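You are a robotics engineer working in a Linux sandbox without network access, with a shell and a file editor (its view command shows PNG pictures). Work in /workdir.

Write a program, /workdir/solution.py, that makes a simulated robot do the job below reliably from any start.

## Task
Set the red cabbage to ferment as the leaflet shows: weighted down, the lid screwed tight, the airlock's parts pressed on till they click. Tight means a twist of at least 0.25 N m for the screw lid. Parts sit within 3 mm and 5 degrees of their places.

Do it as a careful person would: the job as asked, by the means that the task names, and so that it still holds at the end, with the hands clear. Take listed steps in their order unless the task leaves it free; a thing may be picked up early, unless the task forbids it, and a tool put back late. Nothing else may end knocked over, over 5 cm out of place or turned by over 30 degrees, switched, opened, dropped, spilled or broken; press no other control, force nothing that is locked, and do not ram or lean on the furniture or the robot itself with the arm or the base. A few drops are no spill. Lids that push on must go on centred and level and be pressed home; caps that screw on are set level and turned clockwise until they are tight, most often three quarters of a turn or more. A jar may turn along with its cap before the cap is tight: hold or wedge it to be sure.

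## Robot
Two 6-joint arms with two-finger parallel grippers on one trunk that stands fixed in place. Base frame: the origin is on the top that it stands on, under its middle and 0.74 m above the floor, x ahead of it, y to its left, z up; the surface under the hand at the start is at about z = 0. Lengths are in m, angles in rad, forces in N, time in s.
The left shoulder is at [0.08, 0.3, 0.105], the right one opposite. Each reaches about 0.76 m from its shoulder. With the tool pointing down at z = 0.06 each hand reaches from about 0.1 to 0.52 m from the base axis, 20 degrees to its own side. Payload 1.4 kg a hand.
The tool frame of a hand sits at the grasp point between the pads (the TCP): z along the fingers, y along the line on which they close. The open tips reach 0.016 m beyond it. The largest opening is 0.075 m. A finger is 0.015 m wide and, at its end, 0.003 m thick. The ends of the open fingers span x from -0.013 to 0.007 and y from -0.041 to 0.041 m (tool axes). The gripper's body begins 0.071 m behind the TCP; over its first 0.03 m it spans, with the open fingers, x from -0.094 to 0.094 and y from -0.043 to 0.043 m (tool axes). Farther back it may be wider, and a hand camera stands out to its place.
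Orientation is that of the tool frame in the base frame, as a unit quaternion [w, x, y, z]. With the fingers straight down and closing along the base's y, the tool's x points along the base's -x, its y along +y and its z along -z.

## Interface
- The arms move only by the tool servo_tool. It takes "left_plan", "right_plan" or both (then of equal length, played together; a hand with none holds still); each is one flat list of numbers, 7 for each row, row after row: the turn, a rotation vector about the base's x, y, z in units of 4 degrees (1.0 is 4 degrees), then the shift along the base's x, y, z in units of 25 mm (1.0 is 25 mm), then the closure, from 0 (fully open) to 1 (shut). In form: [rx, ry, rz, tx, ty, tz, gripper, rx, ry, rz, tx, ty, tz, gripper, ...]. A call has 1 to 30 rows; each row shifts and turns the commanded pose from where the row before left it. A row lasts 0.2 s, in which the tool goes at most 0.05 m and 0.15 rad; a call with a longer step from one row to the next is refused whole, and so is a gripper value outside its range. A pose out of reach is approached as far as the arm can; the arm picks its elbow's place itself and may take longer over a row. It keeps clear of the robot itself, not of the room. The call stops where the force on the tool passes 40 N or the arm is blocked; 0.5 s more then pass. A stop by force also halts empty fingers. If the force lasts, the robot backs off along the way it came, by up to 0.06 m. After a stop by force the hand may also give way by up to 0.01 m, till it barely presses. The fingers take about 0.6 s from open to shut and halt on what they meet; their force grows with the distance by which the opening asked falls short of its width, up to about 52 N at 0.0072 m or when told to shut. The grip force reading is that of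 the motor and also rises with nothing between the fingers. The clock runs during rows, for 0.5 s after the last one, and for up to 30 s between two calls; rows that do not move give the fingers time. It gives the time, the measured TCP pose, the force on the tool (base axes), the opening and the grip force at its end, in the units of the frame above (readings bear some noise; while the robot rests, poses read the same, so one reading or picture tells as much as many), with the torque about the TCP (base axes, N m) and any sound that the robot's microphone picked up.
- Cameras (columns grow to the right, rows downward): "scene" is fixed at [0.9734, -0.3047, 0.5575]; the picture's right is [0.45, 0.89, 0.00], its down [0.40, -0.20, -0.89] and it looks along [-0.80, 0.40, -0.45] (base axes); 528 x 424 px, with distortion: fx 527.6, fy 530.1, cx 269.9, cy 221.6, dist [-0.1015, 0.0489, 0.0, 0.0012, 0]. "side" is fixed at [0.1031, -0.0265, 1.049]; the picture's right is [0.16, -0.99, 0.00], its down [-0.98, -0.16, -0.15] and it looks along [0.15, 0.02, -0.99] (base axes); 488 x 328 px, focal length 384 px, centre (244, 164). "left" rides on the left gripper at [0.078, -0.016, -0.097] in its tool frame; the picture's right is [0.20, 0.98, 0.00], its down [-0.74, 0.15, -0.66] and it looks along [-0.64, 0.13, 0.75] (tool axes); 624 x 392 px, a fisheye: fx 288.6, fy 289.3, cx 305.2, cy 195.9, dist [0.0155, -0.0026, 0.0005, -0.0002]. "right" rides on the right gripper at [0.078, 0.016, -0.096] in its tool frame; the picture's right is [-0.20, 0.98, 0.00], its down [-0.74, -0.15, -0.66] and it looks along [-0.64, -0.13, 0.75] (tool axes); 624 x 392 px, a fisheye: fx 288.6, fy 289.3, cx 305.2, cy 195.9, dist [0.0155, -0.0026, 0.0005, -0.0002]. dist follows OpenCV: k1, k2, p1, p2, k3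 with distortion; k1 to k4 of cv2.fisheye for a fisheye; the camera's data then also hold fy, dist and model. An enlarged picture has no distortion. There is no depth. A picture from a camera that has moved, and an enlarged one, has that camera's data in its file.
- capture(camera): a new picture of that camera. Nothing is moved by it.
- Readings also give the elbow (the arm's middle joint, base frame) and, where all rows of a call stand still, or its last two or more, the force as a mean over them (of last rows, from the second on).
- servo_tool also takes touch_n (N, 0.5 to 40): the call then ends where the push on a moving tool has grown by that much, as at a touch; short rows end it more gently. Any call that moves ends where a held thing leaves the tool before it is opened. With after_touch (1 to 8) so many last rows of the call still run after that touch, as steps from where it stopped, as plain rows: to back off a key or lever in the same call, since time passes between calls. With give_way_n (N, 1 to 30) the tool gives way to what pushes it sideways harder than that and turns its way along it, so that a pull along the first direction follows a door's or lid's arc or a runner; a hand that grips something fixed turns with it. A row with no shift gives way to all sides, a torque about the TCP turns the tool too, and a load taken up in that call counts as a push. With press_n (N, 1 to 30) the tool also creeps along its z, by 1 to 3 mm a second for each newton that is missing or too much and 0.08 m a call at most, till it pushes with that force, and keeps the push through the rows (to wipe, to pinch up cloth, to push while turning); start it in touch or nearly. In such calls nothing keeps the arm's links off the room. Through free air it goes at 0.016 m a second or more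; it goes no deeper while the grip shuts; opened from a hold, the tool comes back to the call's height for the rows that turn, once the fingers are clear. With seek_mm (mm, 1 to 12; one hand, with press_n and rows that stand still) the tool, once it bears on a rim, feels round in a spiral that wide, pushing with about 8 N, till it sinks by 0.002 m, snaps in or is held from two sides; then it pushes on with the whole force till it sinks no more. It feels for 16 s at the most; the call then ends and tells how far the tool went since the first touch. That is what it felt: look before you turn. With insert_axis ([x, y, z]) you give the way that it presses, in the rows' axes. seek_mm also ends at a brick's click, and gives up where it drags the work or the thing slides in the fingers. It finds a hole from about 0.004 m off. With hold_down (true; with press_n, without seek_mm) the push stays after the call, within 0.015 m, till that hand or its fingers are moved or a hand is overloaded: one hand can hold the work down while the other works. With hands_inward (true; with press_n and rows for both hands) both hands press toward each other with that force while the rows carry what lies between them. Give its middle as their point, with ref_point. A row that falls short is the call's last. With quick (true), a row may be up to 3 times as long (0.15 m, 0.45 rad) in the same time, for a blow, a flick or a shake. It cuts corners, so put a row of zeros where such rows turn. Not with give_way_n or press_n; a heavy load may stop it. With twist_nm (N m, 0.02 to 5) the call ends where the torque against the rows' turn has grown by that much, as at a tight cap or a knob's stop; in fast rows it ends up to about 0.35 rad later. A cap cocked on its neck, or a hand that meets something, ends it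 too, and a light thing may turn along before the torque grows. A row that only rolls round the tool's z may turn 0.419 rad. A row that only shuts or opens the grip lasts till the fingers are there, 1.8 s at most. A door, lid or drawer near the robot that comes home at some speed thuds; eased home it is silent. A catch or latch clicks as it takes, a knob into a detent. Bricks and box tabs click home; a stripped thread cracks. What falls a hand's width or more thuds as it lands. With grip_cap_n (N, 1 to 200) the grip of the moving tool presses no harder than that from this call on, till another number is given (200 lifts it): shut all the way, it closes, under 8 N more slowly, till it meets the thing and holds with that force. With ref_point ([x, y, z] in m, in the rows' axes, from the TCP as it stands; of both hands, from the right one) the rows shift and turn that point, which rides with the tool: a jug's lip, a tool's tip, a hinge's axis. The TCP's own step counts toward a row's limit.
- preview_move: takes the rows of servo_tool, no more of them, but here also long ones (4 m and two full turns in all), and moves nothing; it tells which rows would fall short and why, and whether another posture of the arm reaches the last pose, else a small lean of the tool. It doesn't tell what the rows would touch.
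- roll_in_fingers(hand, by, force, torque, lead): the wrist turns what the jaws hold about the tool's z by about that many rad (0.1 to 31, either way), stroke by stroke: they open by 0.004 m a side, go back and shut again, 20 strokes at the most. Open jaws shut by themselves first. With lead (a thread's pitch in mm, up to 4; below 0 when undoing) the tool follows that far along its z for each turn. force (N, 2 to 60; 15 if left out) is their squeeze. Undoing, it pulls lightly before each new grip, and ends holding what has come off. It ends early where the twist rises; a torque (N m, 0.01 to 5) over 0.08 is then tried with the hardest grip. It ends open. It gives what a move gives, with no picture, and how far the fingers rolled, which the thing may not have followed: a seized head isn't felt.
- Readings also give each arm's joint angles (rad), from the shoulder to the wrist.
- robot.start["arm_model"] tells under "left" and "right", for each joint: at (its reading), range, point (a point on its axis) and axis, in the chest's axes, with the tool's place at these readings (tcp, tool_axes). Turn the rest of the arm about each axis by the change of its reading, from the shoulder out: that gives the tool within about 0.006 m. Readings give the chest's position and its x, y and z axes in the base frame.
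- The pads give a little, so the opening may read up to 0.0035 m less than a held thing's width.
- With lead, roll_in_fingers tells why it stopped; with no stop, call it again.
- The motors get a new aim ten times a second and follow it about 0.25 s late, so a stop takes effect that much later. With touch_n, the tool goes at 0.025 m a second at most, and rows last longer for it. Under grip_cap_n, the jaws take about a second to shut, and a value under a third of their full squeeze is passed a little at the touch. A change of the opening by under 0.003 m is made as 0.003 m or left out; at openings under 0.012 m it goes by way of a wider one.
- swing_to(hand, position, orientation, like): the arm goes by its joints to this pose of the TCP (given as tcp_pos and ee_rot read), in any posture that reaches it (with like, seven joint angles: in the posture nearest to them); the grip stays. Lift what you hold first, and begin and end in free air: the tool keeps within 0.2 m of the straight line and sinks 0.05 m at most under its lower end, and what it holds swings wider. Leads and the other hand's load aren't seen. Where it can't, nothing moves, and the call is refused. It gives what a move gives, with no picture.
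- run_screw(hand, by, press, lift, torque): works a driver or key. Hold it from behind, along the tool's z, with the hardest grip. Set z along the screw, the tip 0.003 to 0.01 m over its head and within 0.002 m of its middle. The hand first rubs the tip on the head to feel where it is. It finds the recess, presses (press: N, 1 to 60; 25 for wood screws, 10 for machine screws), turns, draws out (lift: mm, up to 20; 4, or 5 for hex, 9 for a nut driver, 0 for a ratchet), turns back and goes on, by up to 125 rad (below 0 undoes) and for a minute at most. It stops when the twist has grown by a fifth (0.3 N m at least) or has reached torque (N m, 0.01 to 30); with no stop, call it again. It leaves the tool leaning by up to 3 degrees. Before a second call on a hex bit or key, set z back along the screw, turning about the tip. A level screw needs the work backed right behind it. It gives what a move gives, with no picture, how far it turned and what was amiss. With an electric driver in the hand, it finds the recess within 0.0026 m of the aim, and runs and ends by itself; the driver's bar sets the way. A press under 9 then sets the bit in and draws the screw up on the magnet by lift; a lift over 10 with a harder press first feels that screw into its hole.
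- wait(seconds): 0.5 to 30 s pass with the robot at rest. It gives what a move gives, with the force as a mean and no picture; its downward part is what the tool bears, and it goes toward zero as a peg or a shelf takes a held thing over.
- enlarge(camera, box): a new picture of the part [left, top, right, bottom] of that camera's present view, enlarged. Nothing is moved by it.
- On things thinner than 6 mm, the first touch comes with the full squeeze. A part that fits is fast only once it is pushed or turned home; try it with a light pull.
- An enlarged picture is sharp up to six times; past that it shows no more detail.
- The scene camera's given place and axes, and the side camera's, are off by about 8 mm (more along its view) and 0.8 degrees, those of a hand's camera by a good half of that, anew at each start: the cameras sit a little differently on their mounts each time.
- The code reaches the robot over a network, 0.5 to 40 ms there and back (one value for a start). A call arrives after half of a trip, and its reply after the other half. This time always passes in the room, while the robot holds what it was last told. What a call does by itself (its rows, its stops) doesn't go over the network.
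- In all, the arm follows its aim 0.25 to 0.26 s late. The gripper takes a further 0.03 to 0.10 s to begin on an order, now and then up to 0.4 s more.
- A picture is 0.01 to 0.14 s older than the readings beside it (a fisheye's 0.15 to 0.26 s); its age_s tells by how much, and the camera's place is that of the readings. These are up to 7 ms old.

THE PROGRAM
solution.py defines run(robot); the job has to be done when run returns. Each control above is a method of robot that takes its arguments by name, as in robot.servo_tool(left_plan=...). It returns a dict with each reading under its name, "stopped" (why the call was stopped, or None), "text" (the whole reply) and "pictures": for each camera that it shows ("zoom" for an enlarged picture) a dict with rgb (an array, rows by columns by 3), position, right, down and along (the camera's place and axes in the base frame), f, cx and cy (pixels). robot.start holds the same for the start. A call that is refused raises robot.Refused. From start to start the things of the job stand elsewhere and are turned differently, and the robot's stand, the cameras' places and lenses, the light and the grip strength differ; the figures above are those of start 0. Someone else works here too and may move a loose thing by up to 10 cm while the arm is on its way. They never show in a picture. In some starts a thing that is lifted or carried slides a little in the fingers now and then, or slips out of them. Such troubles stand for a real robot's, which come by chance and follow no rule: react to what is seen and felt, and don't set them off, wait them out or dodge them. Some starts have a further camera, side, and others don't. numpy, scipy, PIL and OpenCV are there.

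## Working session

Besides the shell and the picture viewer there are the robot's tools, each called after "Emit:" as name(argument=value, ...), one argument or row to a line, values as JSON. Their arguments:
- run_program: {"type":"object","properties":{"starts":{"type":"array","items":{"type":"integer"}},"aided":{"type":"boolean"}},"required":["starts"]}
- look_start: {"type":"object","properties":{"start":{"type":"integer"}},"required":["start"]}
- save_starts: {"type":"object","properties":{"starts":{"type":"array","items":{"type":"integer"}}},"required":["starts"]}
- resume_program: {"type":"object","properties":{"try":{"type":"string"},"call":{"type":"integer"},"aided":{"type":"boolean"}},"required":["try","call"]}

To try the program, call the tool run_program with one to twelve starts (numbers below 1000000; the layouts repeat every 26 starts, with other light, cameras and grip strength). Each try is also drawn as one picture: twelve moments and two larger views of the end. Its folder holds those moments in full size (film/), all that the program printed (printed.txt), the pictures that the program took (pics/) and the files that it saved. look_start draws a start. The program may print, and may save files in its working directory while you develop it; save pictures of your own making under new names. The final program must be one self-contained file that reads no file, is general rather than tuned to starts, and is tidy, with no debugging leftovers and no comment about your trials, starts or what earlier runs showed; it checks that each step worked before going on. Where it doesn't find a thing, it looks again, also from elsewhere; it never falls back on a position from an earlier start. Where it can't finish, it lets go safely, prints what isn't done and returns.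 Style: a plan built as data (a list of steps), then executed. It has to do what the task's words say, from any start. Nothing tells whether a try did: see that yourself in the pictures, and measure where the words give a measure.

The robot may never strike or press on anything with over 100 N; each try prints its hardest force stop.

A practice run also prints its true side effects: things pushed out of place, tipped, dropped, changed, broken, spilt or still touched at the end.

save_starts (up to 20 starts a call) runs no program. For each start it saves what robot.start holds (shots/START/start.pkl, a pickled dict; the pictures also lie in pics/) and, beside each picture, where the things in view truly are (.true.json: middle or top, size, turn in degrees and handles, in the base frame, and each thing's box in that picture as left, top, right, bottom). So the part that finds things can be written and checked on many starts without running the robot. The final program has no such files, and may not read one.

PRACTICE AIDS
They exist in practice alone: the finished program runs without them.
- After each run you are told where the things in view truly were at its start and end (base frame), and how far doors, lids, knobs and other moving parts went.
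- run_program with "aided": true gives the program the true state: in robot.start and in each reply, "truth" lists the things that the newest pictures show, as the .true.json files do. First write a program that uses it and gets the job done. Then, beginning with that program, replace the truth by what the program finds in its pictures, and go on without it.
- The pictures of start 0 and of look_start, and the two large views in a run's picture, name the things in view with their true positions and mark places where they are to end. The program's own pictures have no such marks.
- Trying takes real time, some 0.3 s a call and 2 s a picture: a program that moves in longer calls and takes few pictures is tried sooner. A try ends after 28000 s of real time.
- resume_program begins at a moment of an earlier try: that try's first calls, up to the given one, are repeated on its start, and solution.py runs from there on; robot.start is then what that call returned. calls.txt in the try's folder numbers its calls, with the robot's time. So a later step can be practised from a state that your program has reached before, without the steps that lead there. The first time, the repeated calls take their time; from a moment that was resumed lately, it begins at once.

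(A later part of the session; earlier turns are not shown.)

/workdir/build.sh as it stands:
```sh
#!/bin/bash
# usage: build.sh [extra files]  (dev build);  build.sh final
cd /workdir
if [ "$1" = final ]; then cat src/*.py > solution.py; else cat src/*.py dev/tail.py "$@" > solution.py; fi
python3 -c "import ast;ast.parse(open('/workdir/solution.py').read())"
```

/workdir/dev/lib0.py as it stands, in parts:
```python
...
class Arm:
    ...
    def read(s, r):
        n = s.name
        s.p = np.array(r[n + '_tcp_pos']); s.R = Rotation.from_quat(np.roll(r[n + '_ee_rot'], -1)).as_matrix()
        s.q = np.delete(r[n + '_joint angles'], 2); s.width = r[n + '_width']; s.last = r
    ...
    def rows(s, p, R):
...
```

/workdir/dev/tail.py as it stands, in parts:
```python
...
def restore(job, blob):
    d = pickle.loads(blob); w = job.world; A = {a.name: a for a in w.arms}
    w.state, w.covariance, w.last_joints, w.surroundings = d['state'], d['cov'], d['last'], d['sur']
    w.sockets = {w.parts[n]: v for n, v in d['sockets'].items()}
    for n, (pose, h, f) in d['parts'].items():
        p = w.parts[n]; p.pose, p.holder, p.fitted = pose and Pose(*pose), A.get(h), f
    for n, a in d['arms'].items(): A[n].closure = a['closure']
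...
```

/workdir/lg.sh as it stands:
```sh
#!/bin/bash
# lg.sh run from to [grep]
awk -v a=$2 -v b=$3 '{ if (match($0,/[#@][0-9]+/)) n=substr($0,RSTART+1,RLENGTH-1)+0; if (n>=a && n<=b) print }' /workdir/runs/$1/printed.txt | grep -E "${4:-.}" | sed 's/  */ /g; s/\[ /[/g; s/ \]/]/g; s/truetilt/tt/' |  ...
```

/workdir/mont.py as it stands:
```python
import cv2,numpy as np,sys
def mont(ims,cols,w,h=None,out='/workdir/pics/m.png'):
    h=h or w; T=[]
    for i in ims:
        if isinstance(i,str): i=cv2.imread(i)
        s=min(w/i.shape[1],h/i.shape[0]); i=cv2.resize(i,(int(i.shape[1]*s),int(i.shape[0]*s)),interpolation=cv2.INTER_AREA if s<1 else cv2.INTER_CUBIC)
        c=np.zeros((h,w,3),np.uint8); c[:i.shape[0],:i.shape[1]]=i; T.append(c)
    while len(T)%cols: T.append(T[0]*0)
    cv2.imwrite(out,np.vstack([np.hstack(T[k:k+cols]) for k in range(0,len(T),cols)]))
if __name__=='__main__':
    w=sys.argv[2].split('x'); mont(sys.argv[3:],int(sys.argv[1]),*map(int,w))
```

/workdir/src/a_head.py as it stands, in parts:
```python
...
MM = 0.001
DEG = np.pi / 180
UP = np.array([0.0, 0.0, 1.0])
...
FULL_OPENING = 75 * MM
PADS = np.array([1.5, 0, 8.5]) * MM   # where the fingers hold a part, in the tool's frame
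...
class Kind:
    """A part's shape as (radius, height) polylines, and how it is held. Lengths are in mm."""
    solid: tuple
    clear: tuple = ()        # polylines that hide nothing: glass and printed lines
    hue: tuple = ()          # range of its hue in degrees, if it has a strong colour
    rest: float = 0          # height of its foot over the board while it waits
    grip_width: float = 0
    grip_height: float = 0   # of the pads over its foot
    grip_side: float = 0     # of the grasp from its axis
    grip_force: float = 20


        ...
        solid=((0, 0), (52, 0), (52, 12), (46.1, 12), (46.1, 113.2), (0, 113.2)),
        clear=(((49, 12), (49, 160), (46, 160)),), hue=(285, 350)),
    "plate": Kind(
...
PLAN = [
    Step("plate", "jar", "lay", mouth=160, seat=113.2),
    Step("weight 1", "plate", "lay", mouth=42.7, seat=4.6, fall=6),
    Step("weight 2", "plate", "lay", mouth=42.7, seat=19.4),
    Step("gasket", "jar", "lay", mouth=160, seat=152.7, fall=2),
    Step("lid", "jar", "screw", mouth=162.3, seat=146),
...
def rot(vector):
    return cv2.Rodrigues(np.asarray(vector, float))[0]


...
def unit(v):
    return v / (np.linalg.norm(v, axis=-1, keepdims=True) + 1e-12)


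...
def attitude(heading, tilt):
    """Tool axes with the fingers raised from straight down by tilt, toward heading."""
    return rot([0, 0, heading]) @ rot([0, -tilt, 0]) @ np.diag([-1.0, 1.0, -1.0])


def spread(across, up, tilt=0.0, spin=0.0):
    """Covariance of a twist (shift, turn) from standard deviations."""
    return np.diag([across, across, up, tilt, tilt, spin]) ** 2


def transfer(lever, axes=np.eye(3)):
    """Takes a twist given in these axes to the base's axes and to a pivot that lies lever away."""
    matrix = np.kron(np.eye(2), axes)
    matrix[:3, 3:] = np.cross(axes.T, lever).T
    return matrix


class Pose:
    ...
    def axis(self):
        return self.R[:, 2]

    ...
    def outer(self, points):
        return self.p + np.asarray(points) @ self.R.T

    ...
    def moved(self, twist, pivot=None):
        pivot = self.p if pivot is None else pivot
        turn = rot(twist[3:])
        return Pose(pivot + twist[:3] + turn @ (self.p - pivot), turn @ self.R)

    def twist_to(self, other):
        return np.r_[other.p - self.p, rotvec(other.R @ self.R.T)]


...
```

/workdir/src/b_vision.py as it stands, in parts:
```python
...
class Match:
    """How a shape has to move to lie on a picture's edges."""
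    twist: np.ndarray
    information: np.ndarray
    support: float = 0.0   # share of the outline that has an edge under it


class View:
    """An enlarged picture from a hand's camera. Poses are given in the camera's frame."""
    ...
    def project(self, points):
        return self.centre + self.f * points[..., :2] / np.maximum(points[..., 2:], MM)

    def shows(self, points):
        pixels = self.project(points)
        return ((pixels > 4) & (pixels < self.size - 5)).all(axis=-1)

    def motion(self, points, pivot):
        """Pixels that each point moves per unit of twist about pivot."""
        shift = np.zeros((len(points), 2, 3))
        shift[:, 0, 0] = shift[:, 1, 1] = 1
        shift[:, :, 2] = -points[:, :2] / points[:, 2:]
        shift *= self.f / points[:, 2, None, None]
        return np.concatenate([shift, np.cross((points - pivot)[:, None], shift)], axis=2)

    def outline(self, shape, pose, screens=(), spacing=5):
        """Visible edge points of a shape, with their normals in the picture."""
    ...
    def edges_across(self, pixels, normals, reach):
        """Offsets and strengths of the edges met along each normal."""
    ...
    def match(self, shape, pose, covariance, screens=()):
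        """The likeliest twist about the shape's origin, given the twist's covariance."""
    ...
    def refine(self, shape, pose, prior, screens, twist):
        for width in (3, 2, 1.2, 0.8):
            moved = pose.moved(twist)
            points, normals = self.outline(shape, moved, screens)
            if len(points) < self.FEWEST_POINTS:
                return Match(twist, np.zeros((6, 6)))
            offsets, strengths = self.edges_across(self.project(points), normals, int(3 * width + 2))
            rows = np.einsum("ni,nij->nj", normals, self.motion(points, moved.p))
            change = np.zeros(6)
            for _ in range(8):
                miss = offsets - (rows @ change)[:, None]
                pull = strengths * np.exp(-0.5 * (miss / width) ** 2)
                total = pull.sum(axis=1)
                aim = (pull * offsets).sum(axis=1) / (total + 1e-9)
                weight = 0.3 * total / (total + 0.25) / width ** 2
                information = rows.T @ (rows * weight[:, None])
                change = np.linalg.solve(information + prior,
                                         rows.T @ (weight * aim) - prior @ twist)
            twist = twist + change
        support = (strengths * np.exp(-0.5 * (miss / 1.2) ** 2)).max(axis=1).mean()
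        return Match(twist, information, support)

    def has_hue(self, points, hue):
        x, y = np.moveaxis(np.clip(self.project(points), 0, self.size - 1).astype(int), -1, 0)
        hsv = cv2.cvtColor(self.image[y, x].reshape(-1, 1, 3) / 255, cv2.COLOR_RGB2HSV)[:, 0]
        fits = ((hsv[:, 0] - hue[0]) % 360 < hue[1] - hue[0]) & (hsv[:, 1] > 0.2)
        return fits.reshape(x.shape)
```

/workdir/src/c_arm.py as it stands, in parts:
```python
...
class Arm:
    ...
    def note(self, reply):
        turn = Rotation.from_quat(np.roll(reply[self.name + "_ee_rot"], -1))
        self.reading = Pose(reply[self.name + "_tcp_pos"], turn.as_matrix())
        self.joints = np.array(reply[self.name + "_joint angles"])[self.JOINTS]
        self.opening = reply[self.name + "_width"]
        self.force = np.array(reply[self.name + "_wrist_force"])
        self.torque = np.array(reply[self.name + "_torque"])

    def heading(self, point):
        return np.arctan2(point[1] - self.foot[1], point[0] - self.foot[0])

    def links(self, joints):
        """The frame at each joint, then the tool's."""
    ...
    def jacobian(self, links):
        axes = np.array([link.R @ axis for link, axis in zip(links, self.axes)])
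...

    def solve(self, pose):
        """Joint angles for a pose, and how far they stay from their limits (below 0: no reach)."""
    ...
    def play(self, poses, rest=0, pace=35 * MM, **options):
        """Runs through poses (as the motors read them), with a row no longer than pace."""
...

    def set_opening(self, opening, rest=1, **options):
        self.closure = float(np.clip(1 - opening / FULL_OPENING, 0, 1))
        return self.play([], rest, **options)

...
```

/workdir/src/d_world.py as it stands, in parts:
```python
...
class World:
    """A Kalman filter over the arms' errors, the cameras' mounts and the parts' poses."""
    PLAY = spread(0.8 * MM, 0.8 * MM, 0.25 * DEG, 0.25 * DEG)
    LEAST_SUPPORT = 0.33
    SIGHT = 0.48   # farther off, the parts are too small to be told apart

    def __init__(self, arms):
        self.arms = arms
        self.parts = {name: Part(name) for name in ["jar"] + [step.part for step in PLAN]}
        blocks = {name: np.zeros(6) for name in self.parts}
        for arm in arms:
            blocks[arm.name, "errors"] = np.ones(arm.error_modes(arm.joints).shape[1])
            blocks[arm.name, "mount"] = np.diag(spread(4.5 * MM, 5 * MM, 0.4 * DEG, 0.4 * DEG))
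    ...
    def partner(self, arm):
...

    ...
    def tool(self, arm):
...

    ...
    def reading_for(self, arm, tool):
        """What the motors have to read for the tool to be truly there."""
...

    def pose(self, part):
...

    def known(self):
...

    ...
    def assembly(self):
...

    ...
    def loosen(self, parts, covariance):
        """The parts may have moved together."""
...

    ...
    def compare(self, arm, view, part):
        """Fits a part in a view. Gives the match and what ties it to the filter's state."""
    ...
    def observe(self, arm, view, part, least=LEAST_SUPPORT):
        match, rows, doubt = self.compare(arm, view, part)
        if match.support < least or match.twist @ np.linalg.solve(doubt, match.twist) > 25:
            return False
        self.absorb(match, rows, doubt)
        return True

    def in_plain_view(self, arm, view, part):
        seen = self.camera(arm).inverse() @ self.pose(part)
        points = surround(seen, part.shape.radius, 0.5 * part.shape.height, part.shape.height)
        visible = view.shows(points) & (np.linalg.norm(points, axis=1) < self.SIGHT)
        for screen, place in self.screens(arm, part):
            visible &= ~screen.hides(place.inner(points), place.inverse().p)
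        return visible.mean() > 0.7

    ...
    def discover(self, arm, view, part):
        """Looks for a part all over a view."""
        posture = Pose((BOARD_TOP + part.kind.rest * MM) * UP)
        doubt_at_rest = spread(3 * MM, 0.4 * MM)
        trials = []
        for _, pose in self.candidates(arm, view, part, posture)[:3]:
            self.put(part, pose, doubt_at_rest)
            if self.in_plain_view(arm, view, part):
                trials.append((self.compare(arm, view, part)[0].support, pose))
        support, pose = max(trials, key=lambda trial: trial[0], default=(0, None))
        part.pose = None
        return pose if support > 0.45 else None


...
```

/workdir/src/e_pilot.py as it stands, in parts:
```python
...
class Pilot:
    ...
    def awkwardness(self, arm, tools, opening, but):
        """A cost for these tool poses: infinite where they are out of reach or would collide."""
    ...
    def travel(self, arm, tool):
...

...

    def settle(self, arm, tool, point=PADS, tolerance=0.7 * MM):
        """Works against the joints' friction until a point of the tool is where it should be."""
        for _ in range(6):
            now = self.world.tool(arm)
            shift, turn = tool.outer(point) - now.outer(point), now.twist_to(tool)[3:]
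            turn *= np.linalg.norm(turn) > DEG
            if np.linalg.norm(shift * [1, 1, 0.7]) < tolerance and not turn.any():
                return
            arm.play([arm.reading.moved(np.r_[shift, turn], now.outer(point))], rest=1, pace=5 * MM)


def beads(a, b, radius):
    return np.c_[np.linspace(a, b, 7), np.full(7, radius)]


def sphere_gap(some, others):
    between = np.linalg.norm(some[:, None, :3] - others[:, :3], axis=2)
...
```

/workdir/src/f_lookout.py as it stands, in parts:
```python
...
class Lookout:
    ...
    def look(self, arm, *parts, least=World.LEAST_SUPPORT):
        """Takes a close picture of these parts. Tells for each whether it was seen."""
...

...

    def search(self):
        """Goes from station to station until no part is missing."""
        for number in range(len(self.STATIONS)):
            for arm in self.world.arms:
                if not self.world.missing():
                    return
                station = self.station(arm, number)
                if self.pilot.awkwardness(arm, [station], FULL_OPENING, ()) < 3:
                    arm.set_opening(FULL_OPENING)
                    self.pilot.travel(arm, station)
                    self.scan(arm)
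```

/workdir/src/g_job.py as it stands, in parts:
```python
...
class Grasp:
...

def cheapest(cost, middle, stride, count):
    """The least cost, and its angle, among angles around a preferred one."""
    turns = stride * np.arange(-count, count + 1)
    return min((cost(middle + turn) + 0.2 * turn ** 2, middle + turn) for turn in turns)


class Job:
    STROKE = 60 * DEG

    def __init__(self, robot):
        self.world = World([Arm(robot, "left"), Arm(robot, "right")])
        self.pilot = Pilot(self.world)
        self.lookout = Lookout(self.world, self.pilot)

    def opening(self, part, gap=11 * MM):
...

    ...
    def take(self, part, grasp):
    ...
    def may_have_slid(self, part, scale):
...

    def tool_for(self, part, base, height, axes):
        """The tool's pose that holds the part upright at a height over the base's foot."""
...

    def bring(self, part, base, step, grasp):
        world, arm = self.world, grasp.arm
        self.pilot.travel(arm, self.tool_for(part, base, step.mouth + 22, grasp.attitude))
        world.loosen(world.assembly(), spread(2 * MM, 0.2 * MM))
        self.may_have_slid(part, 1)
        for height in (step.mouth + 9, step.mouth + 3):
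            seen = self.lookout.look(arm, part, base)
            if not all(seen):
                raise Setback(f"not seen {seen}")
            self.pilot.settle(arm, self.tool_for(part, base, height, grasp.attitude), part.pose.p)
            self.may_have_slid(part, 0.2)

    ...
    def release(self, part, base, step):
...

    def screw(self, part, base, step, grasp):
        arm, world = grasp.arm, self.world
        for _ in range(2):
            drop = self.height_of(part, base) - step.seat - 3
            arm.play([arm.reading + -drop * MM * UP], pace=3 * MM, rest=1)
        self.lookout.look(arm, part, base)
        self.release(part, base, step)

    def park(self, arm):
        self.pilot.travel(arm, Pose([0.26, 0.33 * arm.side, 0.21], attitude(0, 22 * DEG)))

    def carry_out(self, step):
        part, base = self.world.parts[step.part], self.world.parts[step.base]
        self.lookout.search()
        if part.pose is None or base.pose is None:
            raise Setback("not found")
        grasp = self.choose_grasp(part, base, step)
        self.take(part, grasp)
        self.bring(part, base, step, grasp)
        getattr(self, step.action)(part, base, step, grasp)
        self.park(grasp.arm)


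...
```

View /workdir/pics/m.png

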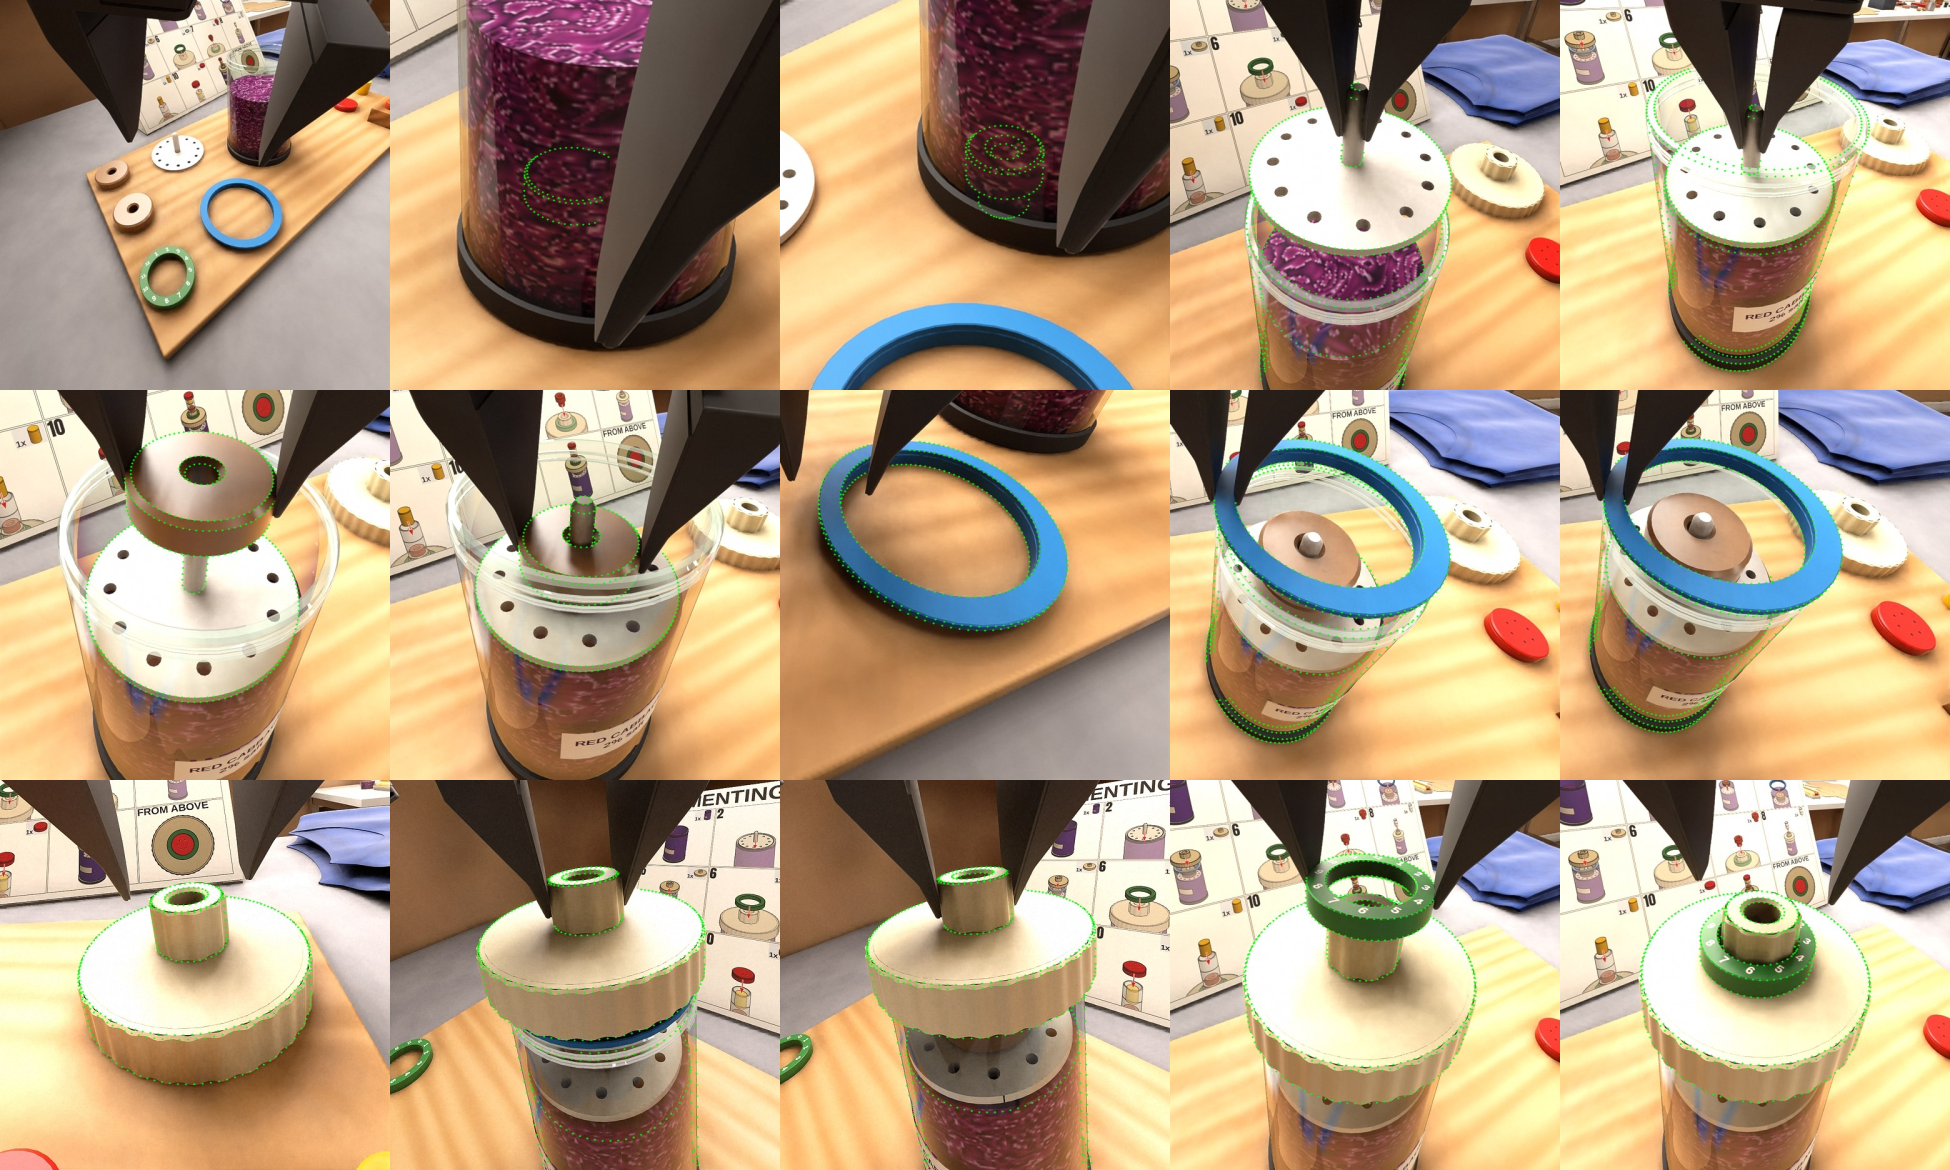

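```bash
cd /workdir && cat > dev/common.py <<'EOF'
import sys,pickle,time,glob,os; sys.path[:0]=['/workdir','/workdir/dev']
exec(''.join(open(f).read() for f in sorted(glob.glob('/workdir/src/*.py'))+['/workdir/dev/tail.py']))
class Rb:
    Refused=KeyError
def load(run):
    rb=Rb(); rb.start=pickle.load(open(f'/workdir/runs/{run}/first.pkl','rb')); return rb,Job(rb)
def at_pic(run,n,rb,J):
    snap,hand,arms,pic,truth=pickle.load(open(f'/workdir/runs/{run}/pic_%03d.pkl'%n,'rb')); restore(J,snap)
    for a in J.world.arms:
        p,R,a.joints,a.opening=arms[a.name]; a.reading=Pose(p,R)
    return [a for a in J.world.arms if a.name==hand][0],View(pic),pic,truth
def plot(series,w=380,h=380,lim=None):
    im=np.full((h,w,3),255,np.uint8); cv2.line(im,(w//2,0),(w//2,h),(200,)*3); cv2.line(im,(0,h//2),(w,h//2),(200,)*3); cv2.line(im,(0,h),(w,0),(200,)*3)
    for (x,y),c in series:
        for a,b in zip(x,y): cv2.circle(im,(int(w/2+a/lim*w/2),int(h/2-b/lim*h/2)),2,c,-1)
    return im
EOF
cat > dev/s3.py <<'EOF'
exec(open('/workdir/dev/common.py').read())
from mont import mont
D=[]
for run in sys.argv[1:]:
    rb,J=load(run); A={a.name:a for a in J.world.arms}; last={h:np.zeros(6) for h in A}
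    for n,name,k,r in pickle.load(open(f'runs/{run}/calls.pkl','rb')):
        if name!='servo_tool': continue
        h='left' if 'left_plan' in k else 'right'; a=A[h]; rows=np.reshape(k[h+'_plan'],(-1,7))
        tw=np.c_[rows[:,3:6]*.025,rows[:,:3]*4*DEG]; q0=a.joints.copy(); a.note(r); Jm=a.jacobian(a.links((a.joints+q0)/2))
        if not tw.any(): continue
        dq=np.linalg.solve(Jm,tw.sum(0))
        if np.linalg.norm(tw.sum(0)[:3])<0.035 and len(k)==1: D.append((dq,a.joints-q0,last[h].copy()))
        last[h]=np.linalg.solve(a.jacobian(a.links(a.joints)),tw[tw.any(1)][-1])
c,m,l=map(np.array,zip(*D))
ims=[]
for j in range(6):
    same=c[:,j]*l[:,j]>0
    ims.append(plot([((c[same,j],m[same,j]),(255,0,0)),((c[~same,j],m[~same,j]),(0,0,255))],lim=0.03))
mont(ims,3,380)
EOF
export OMP_NUM_THREADS=1 OPENBLAS_NUM_THREADS=1; python3 dev/s3.py 008_start0
```

```text
(no output)
```

View /workdir/pics/m.png

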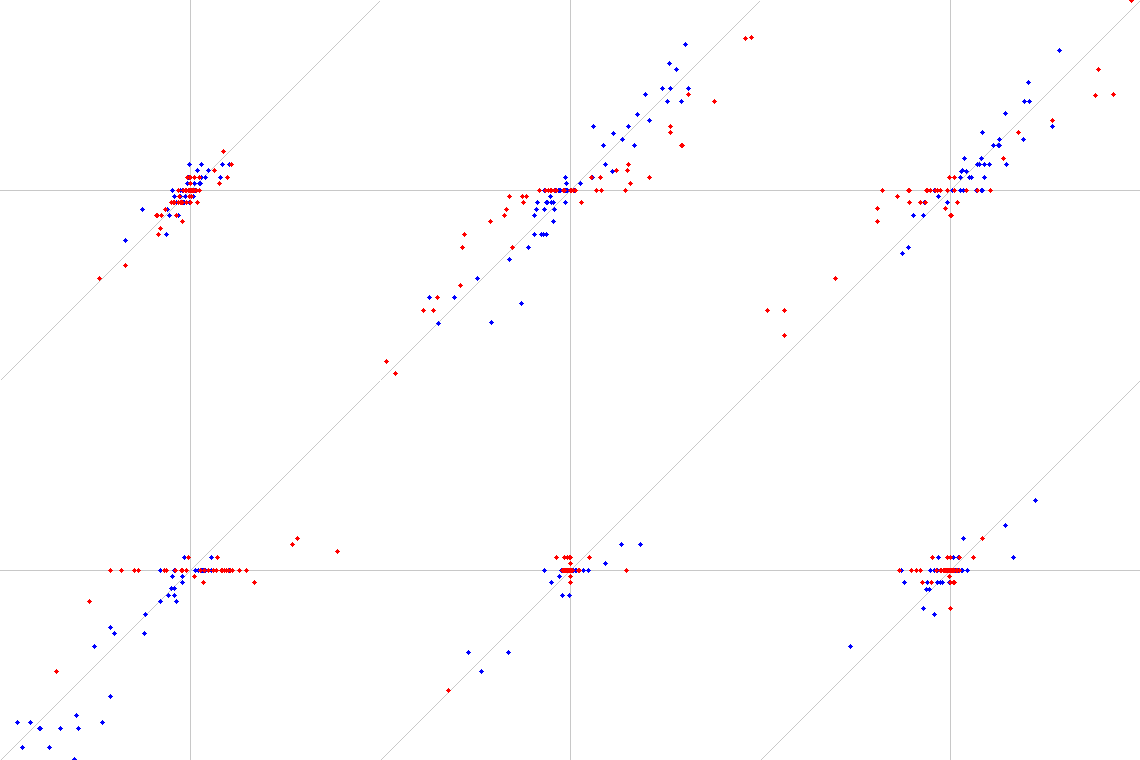

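```bash
cd /workdir && python3 - <<'EOF'
s=open('src/b_vision.py').read()
old=s[s.index("        support = (strengths * np.exp(-0.5 * (miss / 1.2)"):s.index("    def has_hue")]
new='''        return Match(twist, information, self.support(shape, pose.moved(twist), screens))

    def support(self, shape, pose, screens):
        """The share of the outline that has an edge under it, beyond what chance would give."""
        points, normals = self.outline(shape, pose, screens)
        if len(points) < self.FEWEST_POINTS:
            return 0.0
        offsets, strengths = self.edges_across(self.project(points), normals, 20)
        shares = [(strengths * np.exp(-0.5 * ((offsets - aside) / 1.2) ** 2)).max(axis=1).mean()
                  for aside in (0, *range(-18, -4, 2), *range(6, 20, 2))]
        chance = np.median(shares[1:])
        return (shares[0] - chance) / (1 - chance)

'''
s=s.replace(old,new).replace("    support: float = 0.0   # share of the outline that has an edge under it\n","    support: float = 0.0\n")
open('src/b_vision.py','w').write(s)

s=open('src/e_pilot.py').read()
old=s[s.index("    def settle("):s.index("def beads")]
new='''    def settle(self, arm, tool, point=PADS, tolerance=0.7 * MM):
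        """Works against the joints' friction until a point of the tool is where it should be."""
        for turn in range(6):
            now = self.world.tool(arm)
            place = now.outer(point)
            twist = np.r_[tool.outer(point) - place, now.twist_to(tool)[3:]]
            miss = np.linalg.norm(twist[:3] * [1, 1, 0.6])
            if miss > 4 * MM or np.linalg.norm(twist[3:]) > (1 + 0.3 * turn) * DEG:
                arm.play([arm.reading.moved(twist, place)], rest=1, pace=8 * MM)
            elif miss > tolerance:
                arm.nudge(twist[:3], place - now.p)
            else:
                return


'''
s=s.replace(old,new)
open('src/e_pilot.py','w').write(s)

s=open('src/c_arm.py').read()
s=s.replace('''    def set_opening(''','''    def nudge(self, shift, lever):
        """Shifts a point of the tool a little. The wrist is left out, as it sticks."""
        J = self.jacobian(self.links(self.joints))[:, :3]
        change = np.linalg.solve((transfer(lever) @ J)[:3], shift)
        self.play([self.reading.moved(J @ change)])

    def set_opening(''')
open('src/c_arm.py','w').write(s)
EOF
cat > dev/s4.py <<'EOF'
exec(open('/workdir/dev/common.py').read())
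run=sys.argv[1]; rb,J=load(run); W=J.world
for n in map(int,sys.argv[2:]):
    a,v,pic,T=at_pic(run,n,rb,J); out=[]
    for p in W.known():
        m,_,d=W.compare(a,v,p)
        if m.support: out.append('%s %.2f%s'%(p.name,m.support,'' if W.in_plain_view(a,v,p) else '~'))
    print(n,', '.join(out))
EOF
export OMP_NUM_THREADS=1 OPENBLAS_NUM_THREADS=1; python3 dev/s4.py 008_start0 4 5 6 7 8 11 15 16 19 22 23 43 56 90 141 171 184 209
```

```text
4 gasket 0.89
5 gasket 0.72~, ring 0.72
6 cap 0.13
7 gasket 0.94~, bung 0.17, cap 0.14
8 plate 0.91
11 bung 0.16, cup 0.06, cap 0.16~
15 float 0.91
16 lid 0.71, float 0.96~
19 plate 0.82, weight 1 0.77, weight 2 0.75, gasket 0.92, lid 0.16~, ring 0.66, bung 0.25, cup 0.22~, cap 0.37~
22 plate 0.74~, gasket 0.92, lid 0.78~, bung 0.16, cup 0.09, cap 0.20
23 jar 0.33, gasket 0.96~, lid 0.67~, bung 0.05~
43 jar 0.45~, plate 0.88, lid 0.68
56 jar 0.30~, plate 0.88, lid 0.55, bung 0.17~
90 jar 0.38~, plate 0.85, weight 1 0.65, lid 0.58~, bung 0.06~
141 jar 0.36~, plate 0.80, weight 1 0.30~, weight 2 0.84~, gasket 0.90, lid 0.55, bung 0.22~
171 jar 0.40~, plate 0.74~, weight 1 0.16~, weight 2 0.76~, gasket 0.79~, lid 0.67, ring 0.86~, cup 0.27~
184 jar 0.58~, plate 0.75~, weight 1 0.62~, lid 0.65, ring 0.87~
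209 jar 0.39~, plate 0.23~, lid 0.58, ring 0.78
```

```bash
cd /workdir && python3 - <<'EOF'
s=open('src/b_vision.py').read()
old=s[s.index("        offsets, strengths = self.edges_across(self.project(points), normals, 20)"):s.index("    def has_hue")]
new='''        pixels = self.project(points)
        outward = np.sign(((pixels - pixels.mean(axis=0)) * normals).sum(axis=1, keepdims=True))
        offsets, strengths = self.edges_across(pixels, normals * outward, 20)

        def share(aside):
            return (strengths * np.exp(-0.5 * ((offsets - aside) / 1.2) ** 2)).max(axis=1).mean()

        chance = np.median([share(aside) for aside in range(6, 20, 2)])
        return (share(0) - chance) / (1 - chance)

'''
s=s.replace(old,new)
open('src/b_vision.py','w').write(s)
EOF
export OMP_NUM_THREADS=1 OPENBLAS_NUM_THREADS=1; python3 dev/s4.py 008_start0 6 7 11 19 22 23 43 56 90 141 171 184 209
cat > pv.py <<'EOF'
import sys,pickle; from mont import mont
run,cols,w=sys.argv[1:4]
mont([pickle.load(open(f'/workdir/runs/{run}/pic_%03d.pkl'%int(n),'rb'))[3]['rgb'][::-1,::-1,::-1] if n[0]!='o' else f'/workdir/runs/{run}/ov_%03d.jpg'%int(n[1:]) for n in sys.argv[4:]],int(cols),int(w))
EOF
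python3 pv.py 008_start0 3 624 o23 171 o171
```

```text
6 cap 0.13
7 gasket 0.94~, bung 0.20, cap 0.11
11 bung 0.17, cup 0.09, cap 0.17~
19 plate 0.82, weight 1 0.77, weight 2 0.75, gasket 0.92, lid 0.21~, ring 0.65, bung 0.31, cup 0.26~, cap 0.38~
22 plate 0.74~, gasket 0.92, lid 0.77~, bung 0.20, cup 0.21, cap 0.16
23 jar 0.40, gasket 0.95~, lid 0.67~, bung 0.07~
43 jar 0.47~, plate 0.86, lid 0.67
56 jar 0.34~, plate 0.86, lid 0.54, bung 0.22~
90 jar 0.42~, plate 0.83, weight 1 0.64, lid 0.58~, bung 0.13~
141 jar 0.42~, plate 0.76, weight 1 0.29~, weight 2 0.85~, gasket 0.90, lid 0.55, bung 0.22~
171 jar 0.40~, plate 0.70~, weight 1 0.15~, weight 2 0.75~, gasket 0.80~, lid 0.68, ring 0.87~, cup 0.25~
184 jar 0.61~, plate 0.71~, weight 1 0.62~, lid 0.66, ring 0.88~
209 jar 0.42~, plate 0.22~, lid 0.59, ring 0.79
```

View /workdir/pics/m.png

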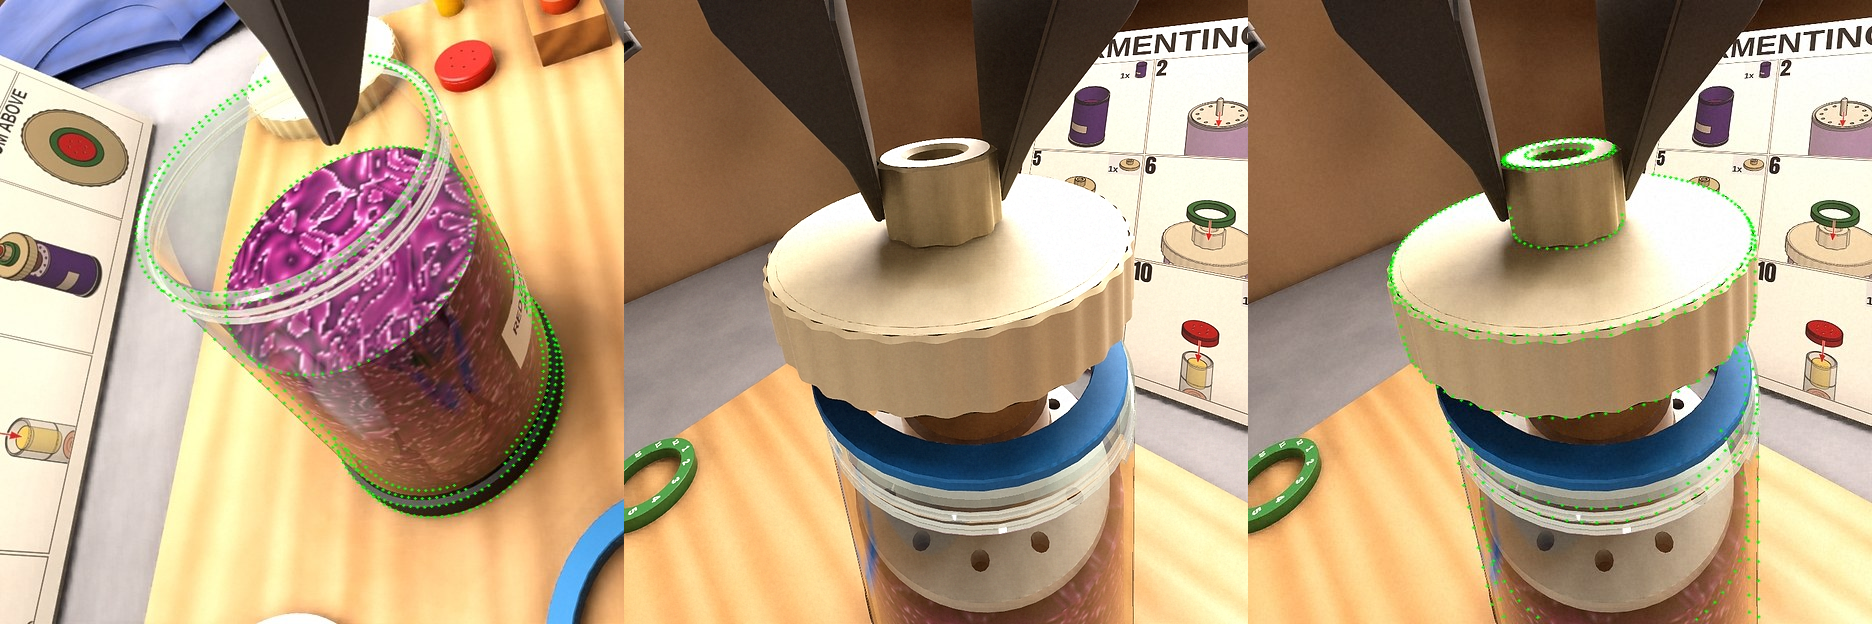

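```bash
cd /workdir && python3 - <<'EOF'
s=open('src/a_head.py').read()
s=s.replace("    rest: float = 0 ","    plain: float = 1         # how well its outline shows\n    rest: float = 0 ")
s=s.replace("hue=(285, 350)),","hue=(285, 350), plain=0.6),")
open('src/a_head.py','w').write(s)
s=open('src/d_world.py').read()
s=s.replace("if match.support < least or match.twist @ np.linalg.solve(doubt, match.twist) > 25:","surprise = match.twist @ np.linalg.solve(doubt, match.twist)\n        if match.support < least * part.kind.plain or surprise > 30:")
s=s.replace("pose if support > 0.45 else None","pose if support > 0.4 * part.kind.plain else None")
s=s.replace("    LEAST_SUPPORT = 0.33\n","    LEAST_SUPPORT = 0.3\n")
s=s.replace("return visible.mean() > 0.7","return visible.mean() > 0.55")
open('src/d_world.py','w').write(s)

s=open('src/f_lookout.py').read()
s=s.replace('''    def search(self):''','''    def watch(self, *parts):
        """Looks at the work with both hands. Tells for each part whether it was seen."""
        return np.any([self.look(arm, *parts) for arm in self.world.arms], axis=0)

    def stand_by(self, arm):
        """Takes the idle hand to where it sees the jar's top across the other hand's view."""
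        jar = self.world.parts["jar"].pose.p

        def post(heading):
            place = jar + [-0.19 * np.cos(heading), -0.19 * np.sin(heading), 0.23]
            outward = rot(10 * DEG * np.cross(unit(place - arm.foot - place[2] * UP), UP))
            return Pose(place, outward @ attitude(heading, 24 * DEG))

        def cost(heading):
            return self.pilot.awkwardness(arm, [post(heading)], FULL_OPENING, ())

        tool = post(cheapest(cost, arm.heading(jar) - arm.side * 10 * DEG, 10 * DEG, 5)[1])
        if np.linalg.norm(self.world.tool(arm).twist_to(tool) * np.repeat([1, 0.2], 3)) > 45 * MM:
            self.pilot.travel(arm, tool)
            arm.set_opening(FULL_OPENING)

    def search(self):''')
open('src/f_lookout.py','w').write(s)

s=open('src/g_job.py').read()
i=s.index("def cheapest"); j=s.index("class Job"); ch=s[i:j]; s=s[:i]+s[j:]
open('src/e_pilot.py','a').write(ch)
old=s[s.index("    def screw("):s.index("    def park(")]
new='''    def turn(self, arm, pivot, angle, **options):
        """Swings the tool about an upright axis."""
        tool, count = self.world.tool(arm), int(abs(angle) / (5 * DEG)) + 1
        poses = [tool.moved(np.r_[0, 0, 0, a * UP], pivot) for a in np.linspace(0, angle, count + 1)]
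        return arm.play([self.world.reading_for(arm, pose) for pose in poses[1:]], **options)

    def screw(self, part, base, step, grasp):
        arm, world = grasp.arm, self.world
        for _ in range(2):
            self.lookout.watch(part, base)
            self.pilot.settle(arm, self.tool_for(part, base, step.mouth + 2, rot(self.STROKE / 2 * UP) @ grasp.attitude), part.pose.p)
        arm.play([arm.reading + -10 * MM * UP], pace=3 * MM, rest=1)
        arm.play([], rest=5, press_n=8, insert_axis=[0, 0, -1])
        self.lookout.watch(part, base)
        for stroke in range(12):
            start = world.tool(arm)
            reply = self.turn(arm, world.pose(part).p, -self.STROKE, press_n=8, insert_axis=[0, 0, -1], twist_nm=0.45)
            self.may_have_slid(part, 1)
            world.loosen(world.assembly(), spread(2 * MM, 0.2 * MM))
            self.lookout.look(world.partner(arm), part, base)
            if reply["stopped"]:
                break
            pose = world.pose(part)
            arm.set_opening(self.opening(part), rest=1)
            self.turn(arm, pose.p, self.STROKE)
            self.pilot.settle(arm, self.tool_for(part, base, (pose.p[2] - base.pose.p[2]) / MM, start.R), tolerance=MM)
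            arm.set_opening(0, rest=2, grip_cap_n=part.kind.grip_force)
        self.release(part, base, step)

'''
s=s.replace(old,new)
s=s.replace("        self.take(part, grasp)\n","        self.lookout.stand_by(self.world.partner(grasp.arm))\n        self.take(part, grasp)\n").replace("        self.park(grasp.arm)\n","")
s=s.replace("seen = self.lookout.look(arm, part, base)","seen = self.lookout.watch(part, base)")
open('src/g_job.py','w').write(s)
EOF
./lg.sh 008_start0 178 184
cat > dev/x.py <<'EOF'
RESUME=('008_start0',181)
def experiment(job, spy):
    w=job.world; P=w.parts; L,R=w.arms
    for n in ('bung','cup','cap'): P[n].pose=None
    w.sockets.clear()
    job.lookout.stand_by(L)
    t=w.tool(R); g=Grasp(R,None,t.R)
    job.screw(P['lid'],P['jar'],PLAN[4],g)
EOF
ls runs/008_start0/state_1[78]*; ./build.sh dev/x.py
```

```text
 @178 r lid ok s0.77 x0 tw[0. 0. -0.][-0.1 0. 0.] at[344.6 69.1 186.3] lean[0. -0.6] err[10.6 1.9 4.2] tt 0 yaw -54.0
 @178 r jar ok s0.67 x1 tw[-0.5 -0.1 0.1][-0.2 0. 0.2] at[344.6 68.1 11.8] lean[0. 0.] err[8.6 2.1 -0.2] tt 0 yaw -90.0
 #179 t232 r n3 d[0.2 -1.4 -9.3] r[0. 0. 0.] -> [333.4 60.3 219.3] w36.2/41 F[-0.4 3.7 7.9] T[-0.1, -0.14, -0.19] 
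 #180 t233 r n2 d[1.2 2.1 -1.4] r[0. 0. 0.] -> [333.3 60.7 218.9] w36.2/41 F[-2.1 -1.9 5.5] T[-0.13, -0.09, -0.14] 
 #181 t234 r n2 d[1.3 1.7 -1.] r[0. 0. 0.] -> [334.6 62.2 218.6] w36.2/41 F[-8.1 -8.4 0.5] T[0.02, -0.17, -0.14] 
== screw after #181 lid cpu 17
 #182 t236 r n7 d[0. 0. -17.] r[0. 0. 0.] -> [336.8 63.5 207.2] w36.2/41 F[-1.4 -2.7 15.6] T[-0.07, 0.1, 0.03] 
 #183 t237 r n3 d[0. 0. -5.7] r[0. 0. 0.] -> [336.9 63.7 206.1] w36.2/41 F[-3.8 -5.2 19.3] T[-0.12, 0.29, -0.03] 
 @184 r lid ok s0.73 x7 tw[0.1 0.1 -1.2][1.6 -0.3 0.2] at[347. 69.5 166.3] lean[-0. -0.6] err[9.9 3.2 1.2] tt 0 yaw -53.0
 @184 r jar ok s0.74 x4 tw[0.8 1.2 -0.2][-0.3 0.1 0.4] at[344.5 67.9 11.9] lean[0. 0.] err[7.5 1.9 -0.1] tt 0 yaw -89.0
== release after #184 lid cpu 17
runs/008_start0/state_181.pkl
runs/008_start0/state_184.pkl
runs/008_start0/state_188.pkl
```

```bash
cd /workdir && sed -i 's/    job.lookout.stand_by(L)/    R.play([R.reading+0.008*UP]); job.lookout.stand_by(L)/' dev/x.py && sed -i 's/step.mouth + 2, rot/step.mouth + 5, rot/; s/arm.reading + -10 \* MM \* UP\], pace=3/arm.reading + -15 * MM * UP], pace=3/' src/g_job.py && ./build.sh dev/x.py
```

```text
(no output)
```

Emit:
resume_program(
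  try="008_start0",
  call=181,
  aided=true,
)

```text
start 0: the program ran to its end; ended at 463 s after 151 calls; force stops 0; side effects: none; picture: runs/009_start0/film.png
truly, at the start (base frame, m): red cabbage jar middle [0.336, 0.066, 0.092], turned -90.0 degrees; press plate middle [0.411, 0.181, 0.034], turned -90.0 degrees; stoneware weight middle [0.428, 0.289, 0.02], turned -90.0 degrees; stoneware weight middle [0.343, 0.289, 0.02], turned -90.0 degrees; silicone gasket middle [0.261, 0.181, 0.017], turned -90.0 degrees; month ring middle [0.251, 0.291, 0.017], turned -90.0 degrees; airlock float middle [0.311, -0.234, 0.028], turned -90.0 degrees; screw lid middle [0.406, -0.188, 0.034], turned -90.0 degrees; rubber bung middle [0.232, -0.158, 0.039], turned -90.0 degrees; airlock cup middle [0.232, -0.215, 0.056], turned -90.0 degrees; airlock cap middle [0.306, -0.153, 0.018], turned -90.0 degrees; blue t-shirt middle [0.299, -0.478, 0.044], its own corners (two of the hem, then the upper outer ends) [[0.308, -0.572, 0.003], [0.281, -0.468, 0.002], [0.428, -0.559, 0.012], [0.24, -0.547, 0.001]], the middle of its top edge [0.332, -0.368, 0.005], 12% lying open; airlock block middle [0.232, -0.188, 0.026], turned -90.0 degrees; beech work board middle [0.336, 0.034, 0.006], turned -90.0 degrees; folded blue t-shirt middle [0.617, -0.461, 0.009], turned -1.0 degrees; folded blue t-shirt middle [0.622, -0.478, 0.029], turned 1.0 degrees
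truly, at the end (base frame, m): red cabbage jar middle [0.335, 0.101, 0.092], turned -106.0 degrees; press plate middle [0.336, 0.101, 0.146], turned -124.0 degrees; stoneware weight middle [0.337, 0.101, 0.151], turned -156.0 degrees; stoneware weight middle [0.337, 0.101, 0.136], turned -146.0 degrees; silicone gasket middle [0.335, 0.101, 0.17], turned -98.0 degrees; month ring middle [0.247, 0.303, 0.017], turned -90.0 degrees; airlock float middle [0.307, -0.222, 0.028], turned -90.0 degrees; screw lid middle [0.335, 0.101, 0.185], turned 111.0 degrees; rubber bung middle [0.229, -0.146, 0.039], turned -88.0 degrees; airlock cup middle [0.229, -0.203, 0.056], turned -90.0 degrees; airlock cap middle [0.302, -0.141, 0.018], turned -90.0 degrees; beech work board middle [0.332, 0.046, 0.006], turned -90.0 degrees; cabbage leaflet middle [0.629, -0.003, 0.133], turned -83.0 degrees; airlock block middle [0.229, -0.176, 0.026], turned -90.0 degrees
316 t438 r n3 d[7.8 6.  3.4] r[ 1.4 -1.9 -0.3] -> [349.9  59.5 200. ] w57.4/0 F[-6.4 -5.4 -0.4] T[0.09, 0.13, 0.12]   
  #317 t439 r n3 d[7.  5.6 3.7] r[ 1.5 -1.9  0. ] -> [350.3  59.5 200.3] w57.4/1 F[ 0.4 -1.2  7.2] T[0.01, 0.27, 0.16]   
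  #318 t441 r n2 d[0. 0. 0.] r[0. 0. 0.] -> [360.8  62.4 202.6] w0.0/35 F[2.7 1.2 7. ] T[0.01, 0.1, 0.0] {'grip_cap_n': 45}  
  #319 t444 r n13 d[-9.   6.5  1.4] r[  0.8  -0.9 -60.1] -> [365.   78.2 203.4] w0.0/34 F[-2.5 -5.4  9.3] T[0.03, -0.02, 0.1] {'press_n': 8, 'insert_axis': [0, 0, -1], 'twist_nm': 0.45}  
    @320 l lid MISS s0.14 x5 tw[-1.1 -0.6  2.9][ 4.6 -3.4  0.2] at[387.2  87.9 166.1] lean[-3.7 -2.2] err[ 50.8 -13.    1.9] truetilt 0 yaw -161.0
    @320 l jar ok s0.29 x1 tw[-0.2  0.1  0.3][ 0.1 -0.1 -0.3] at[366.8  79.3  11.5] lean[0. 0.] err[ 31.8 -20.7  -0.5] truetilt 0 yaw -107.0
  #321 t446 r n1 d[0. 0. 0.] r[0. 0. 0.] -> [370.3  64.7 206.3] w56.5/0 F[  1.2 -10.9  14.9] T[0.63, 0.49, 0.27]   
  #322 t449 r n13 d[21.3  4.4 -1.5] r[-0.7  0.9 60.1] -> [387.   87.9 201.9] w57.1/0 F[-2.2 -2.3  4.7] T[0.12, 0.24, -0.14]   
  #323 t451 r n6 d[-30.2 -22.8   2.2] r[-4.   4.6  1.5] -> [370.8  69.6 203.7] w56.8/0 F[ 8.5  3.9 10.6] T[0.16, 0.37, -0.21]   
  #324 t452 r n4 d[-13.9  -4.6   0. ] r[-0.7  3.   0.3] -> [346.7  62.8 198.7] w57.4/0 F[ 0.3 -0.7  4.4] T[0.13, 0.12, -0.11]   
  #325 t453 r n3 d[10.2  2.3  4.2] r[ 0.8 -1.9 -1.9] -> [347.7  60.2 198.9] w57.4/0 F[ 5.1  4.2 10.1] T[0.14, 0.17, -0.05]   
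  #326 t454 r n3 d[9.3 4.8 3.9] r[ 1.3 -2.4 -0.7] -> [348.8  59.3 199.4] w57.4/0 F[0.3 1.  4.3] T[0.12, 0.2, 0.05]   
  #327 t456 r n3 d[8.2 5.6 3.4] r[ 1.1 -2.2 -0.3] -> [348.6  60.  199.3] w57.7/1 F[3.2 2.4 9.7] T[0.04, 0.34, 0.18]   
  #328 t457 r n3 d[8.4 4.8 3.5] r[ 1.3 -2.2  0. ] -> [355.5  61.1 200.6] w57.7/1 F[-6.1 -5.3 -0.3] T[0.01, 0.24, 0.07]   
  #329 t459 r n2 d[0. 0. 0.] r[0. 0. 0.] -> [362.3  63.9 201.8] w0.0/40 F[-6.  -5.7 -2.9] T[0.12, 0.0, 0.01] {'grip_cap_n': 45}  
== release after #329 lid cpu 9
  #330 t461 r n2 d[0. 0. 0.] r[0. 0. 0.] -> [361.7  64.5 203.1] w40.0/0 F[ 0.2 -0.6 -0.1] T[0.01, 0.0, 0.02]   
  #331 t463 r n6 d[ 0.  0. 30.] r[0. 0. 0.] -> [363.5  62.6 230.5] w40.0/0 F[-6.2 -6.  -6.6] T[0.06, 0.01, 0.0]   
    @332 r jar MISS s0.04 x0 tw[ 0.2 -0.   0.5][-0.1  0.   0.1] at[366.8  79.3  11.5] lean[0. 0.] err[ 31.8 -21.7  -0.5] truetilt 0 yaw -106.0
    @332 r lid MISS s0.02 x2 tw[0.8 1.  0.8][-1.9  0.5  1.6] at[366.8  79.3 157.5] lean[0. 0.] err[ 31.8 -21.7  -5.6] truetilt 0 yaw 111.0
```

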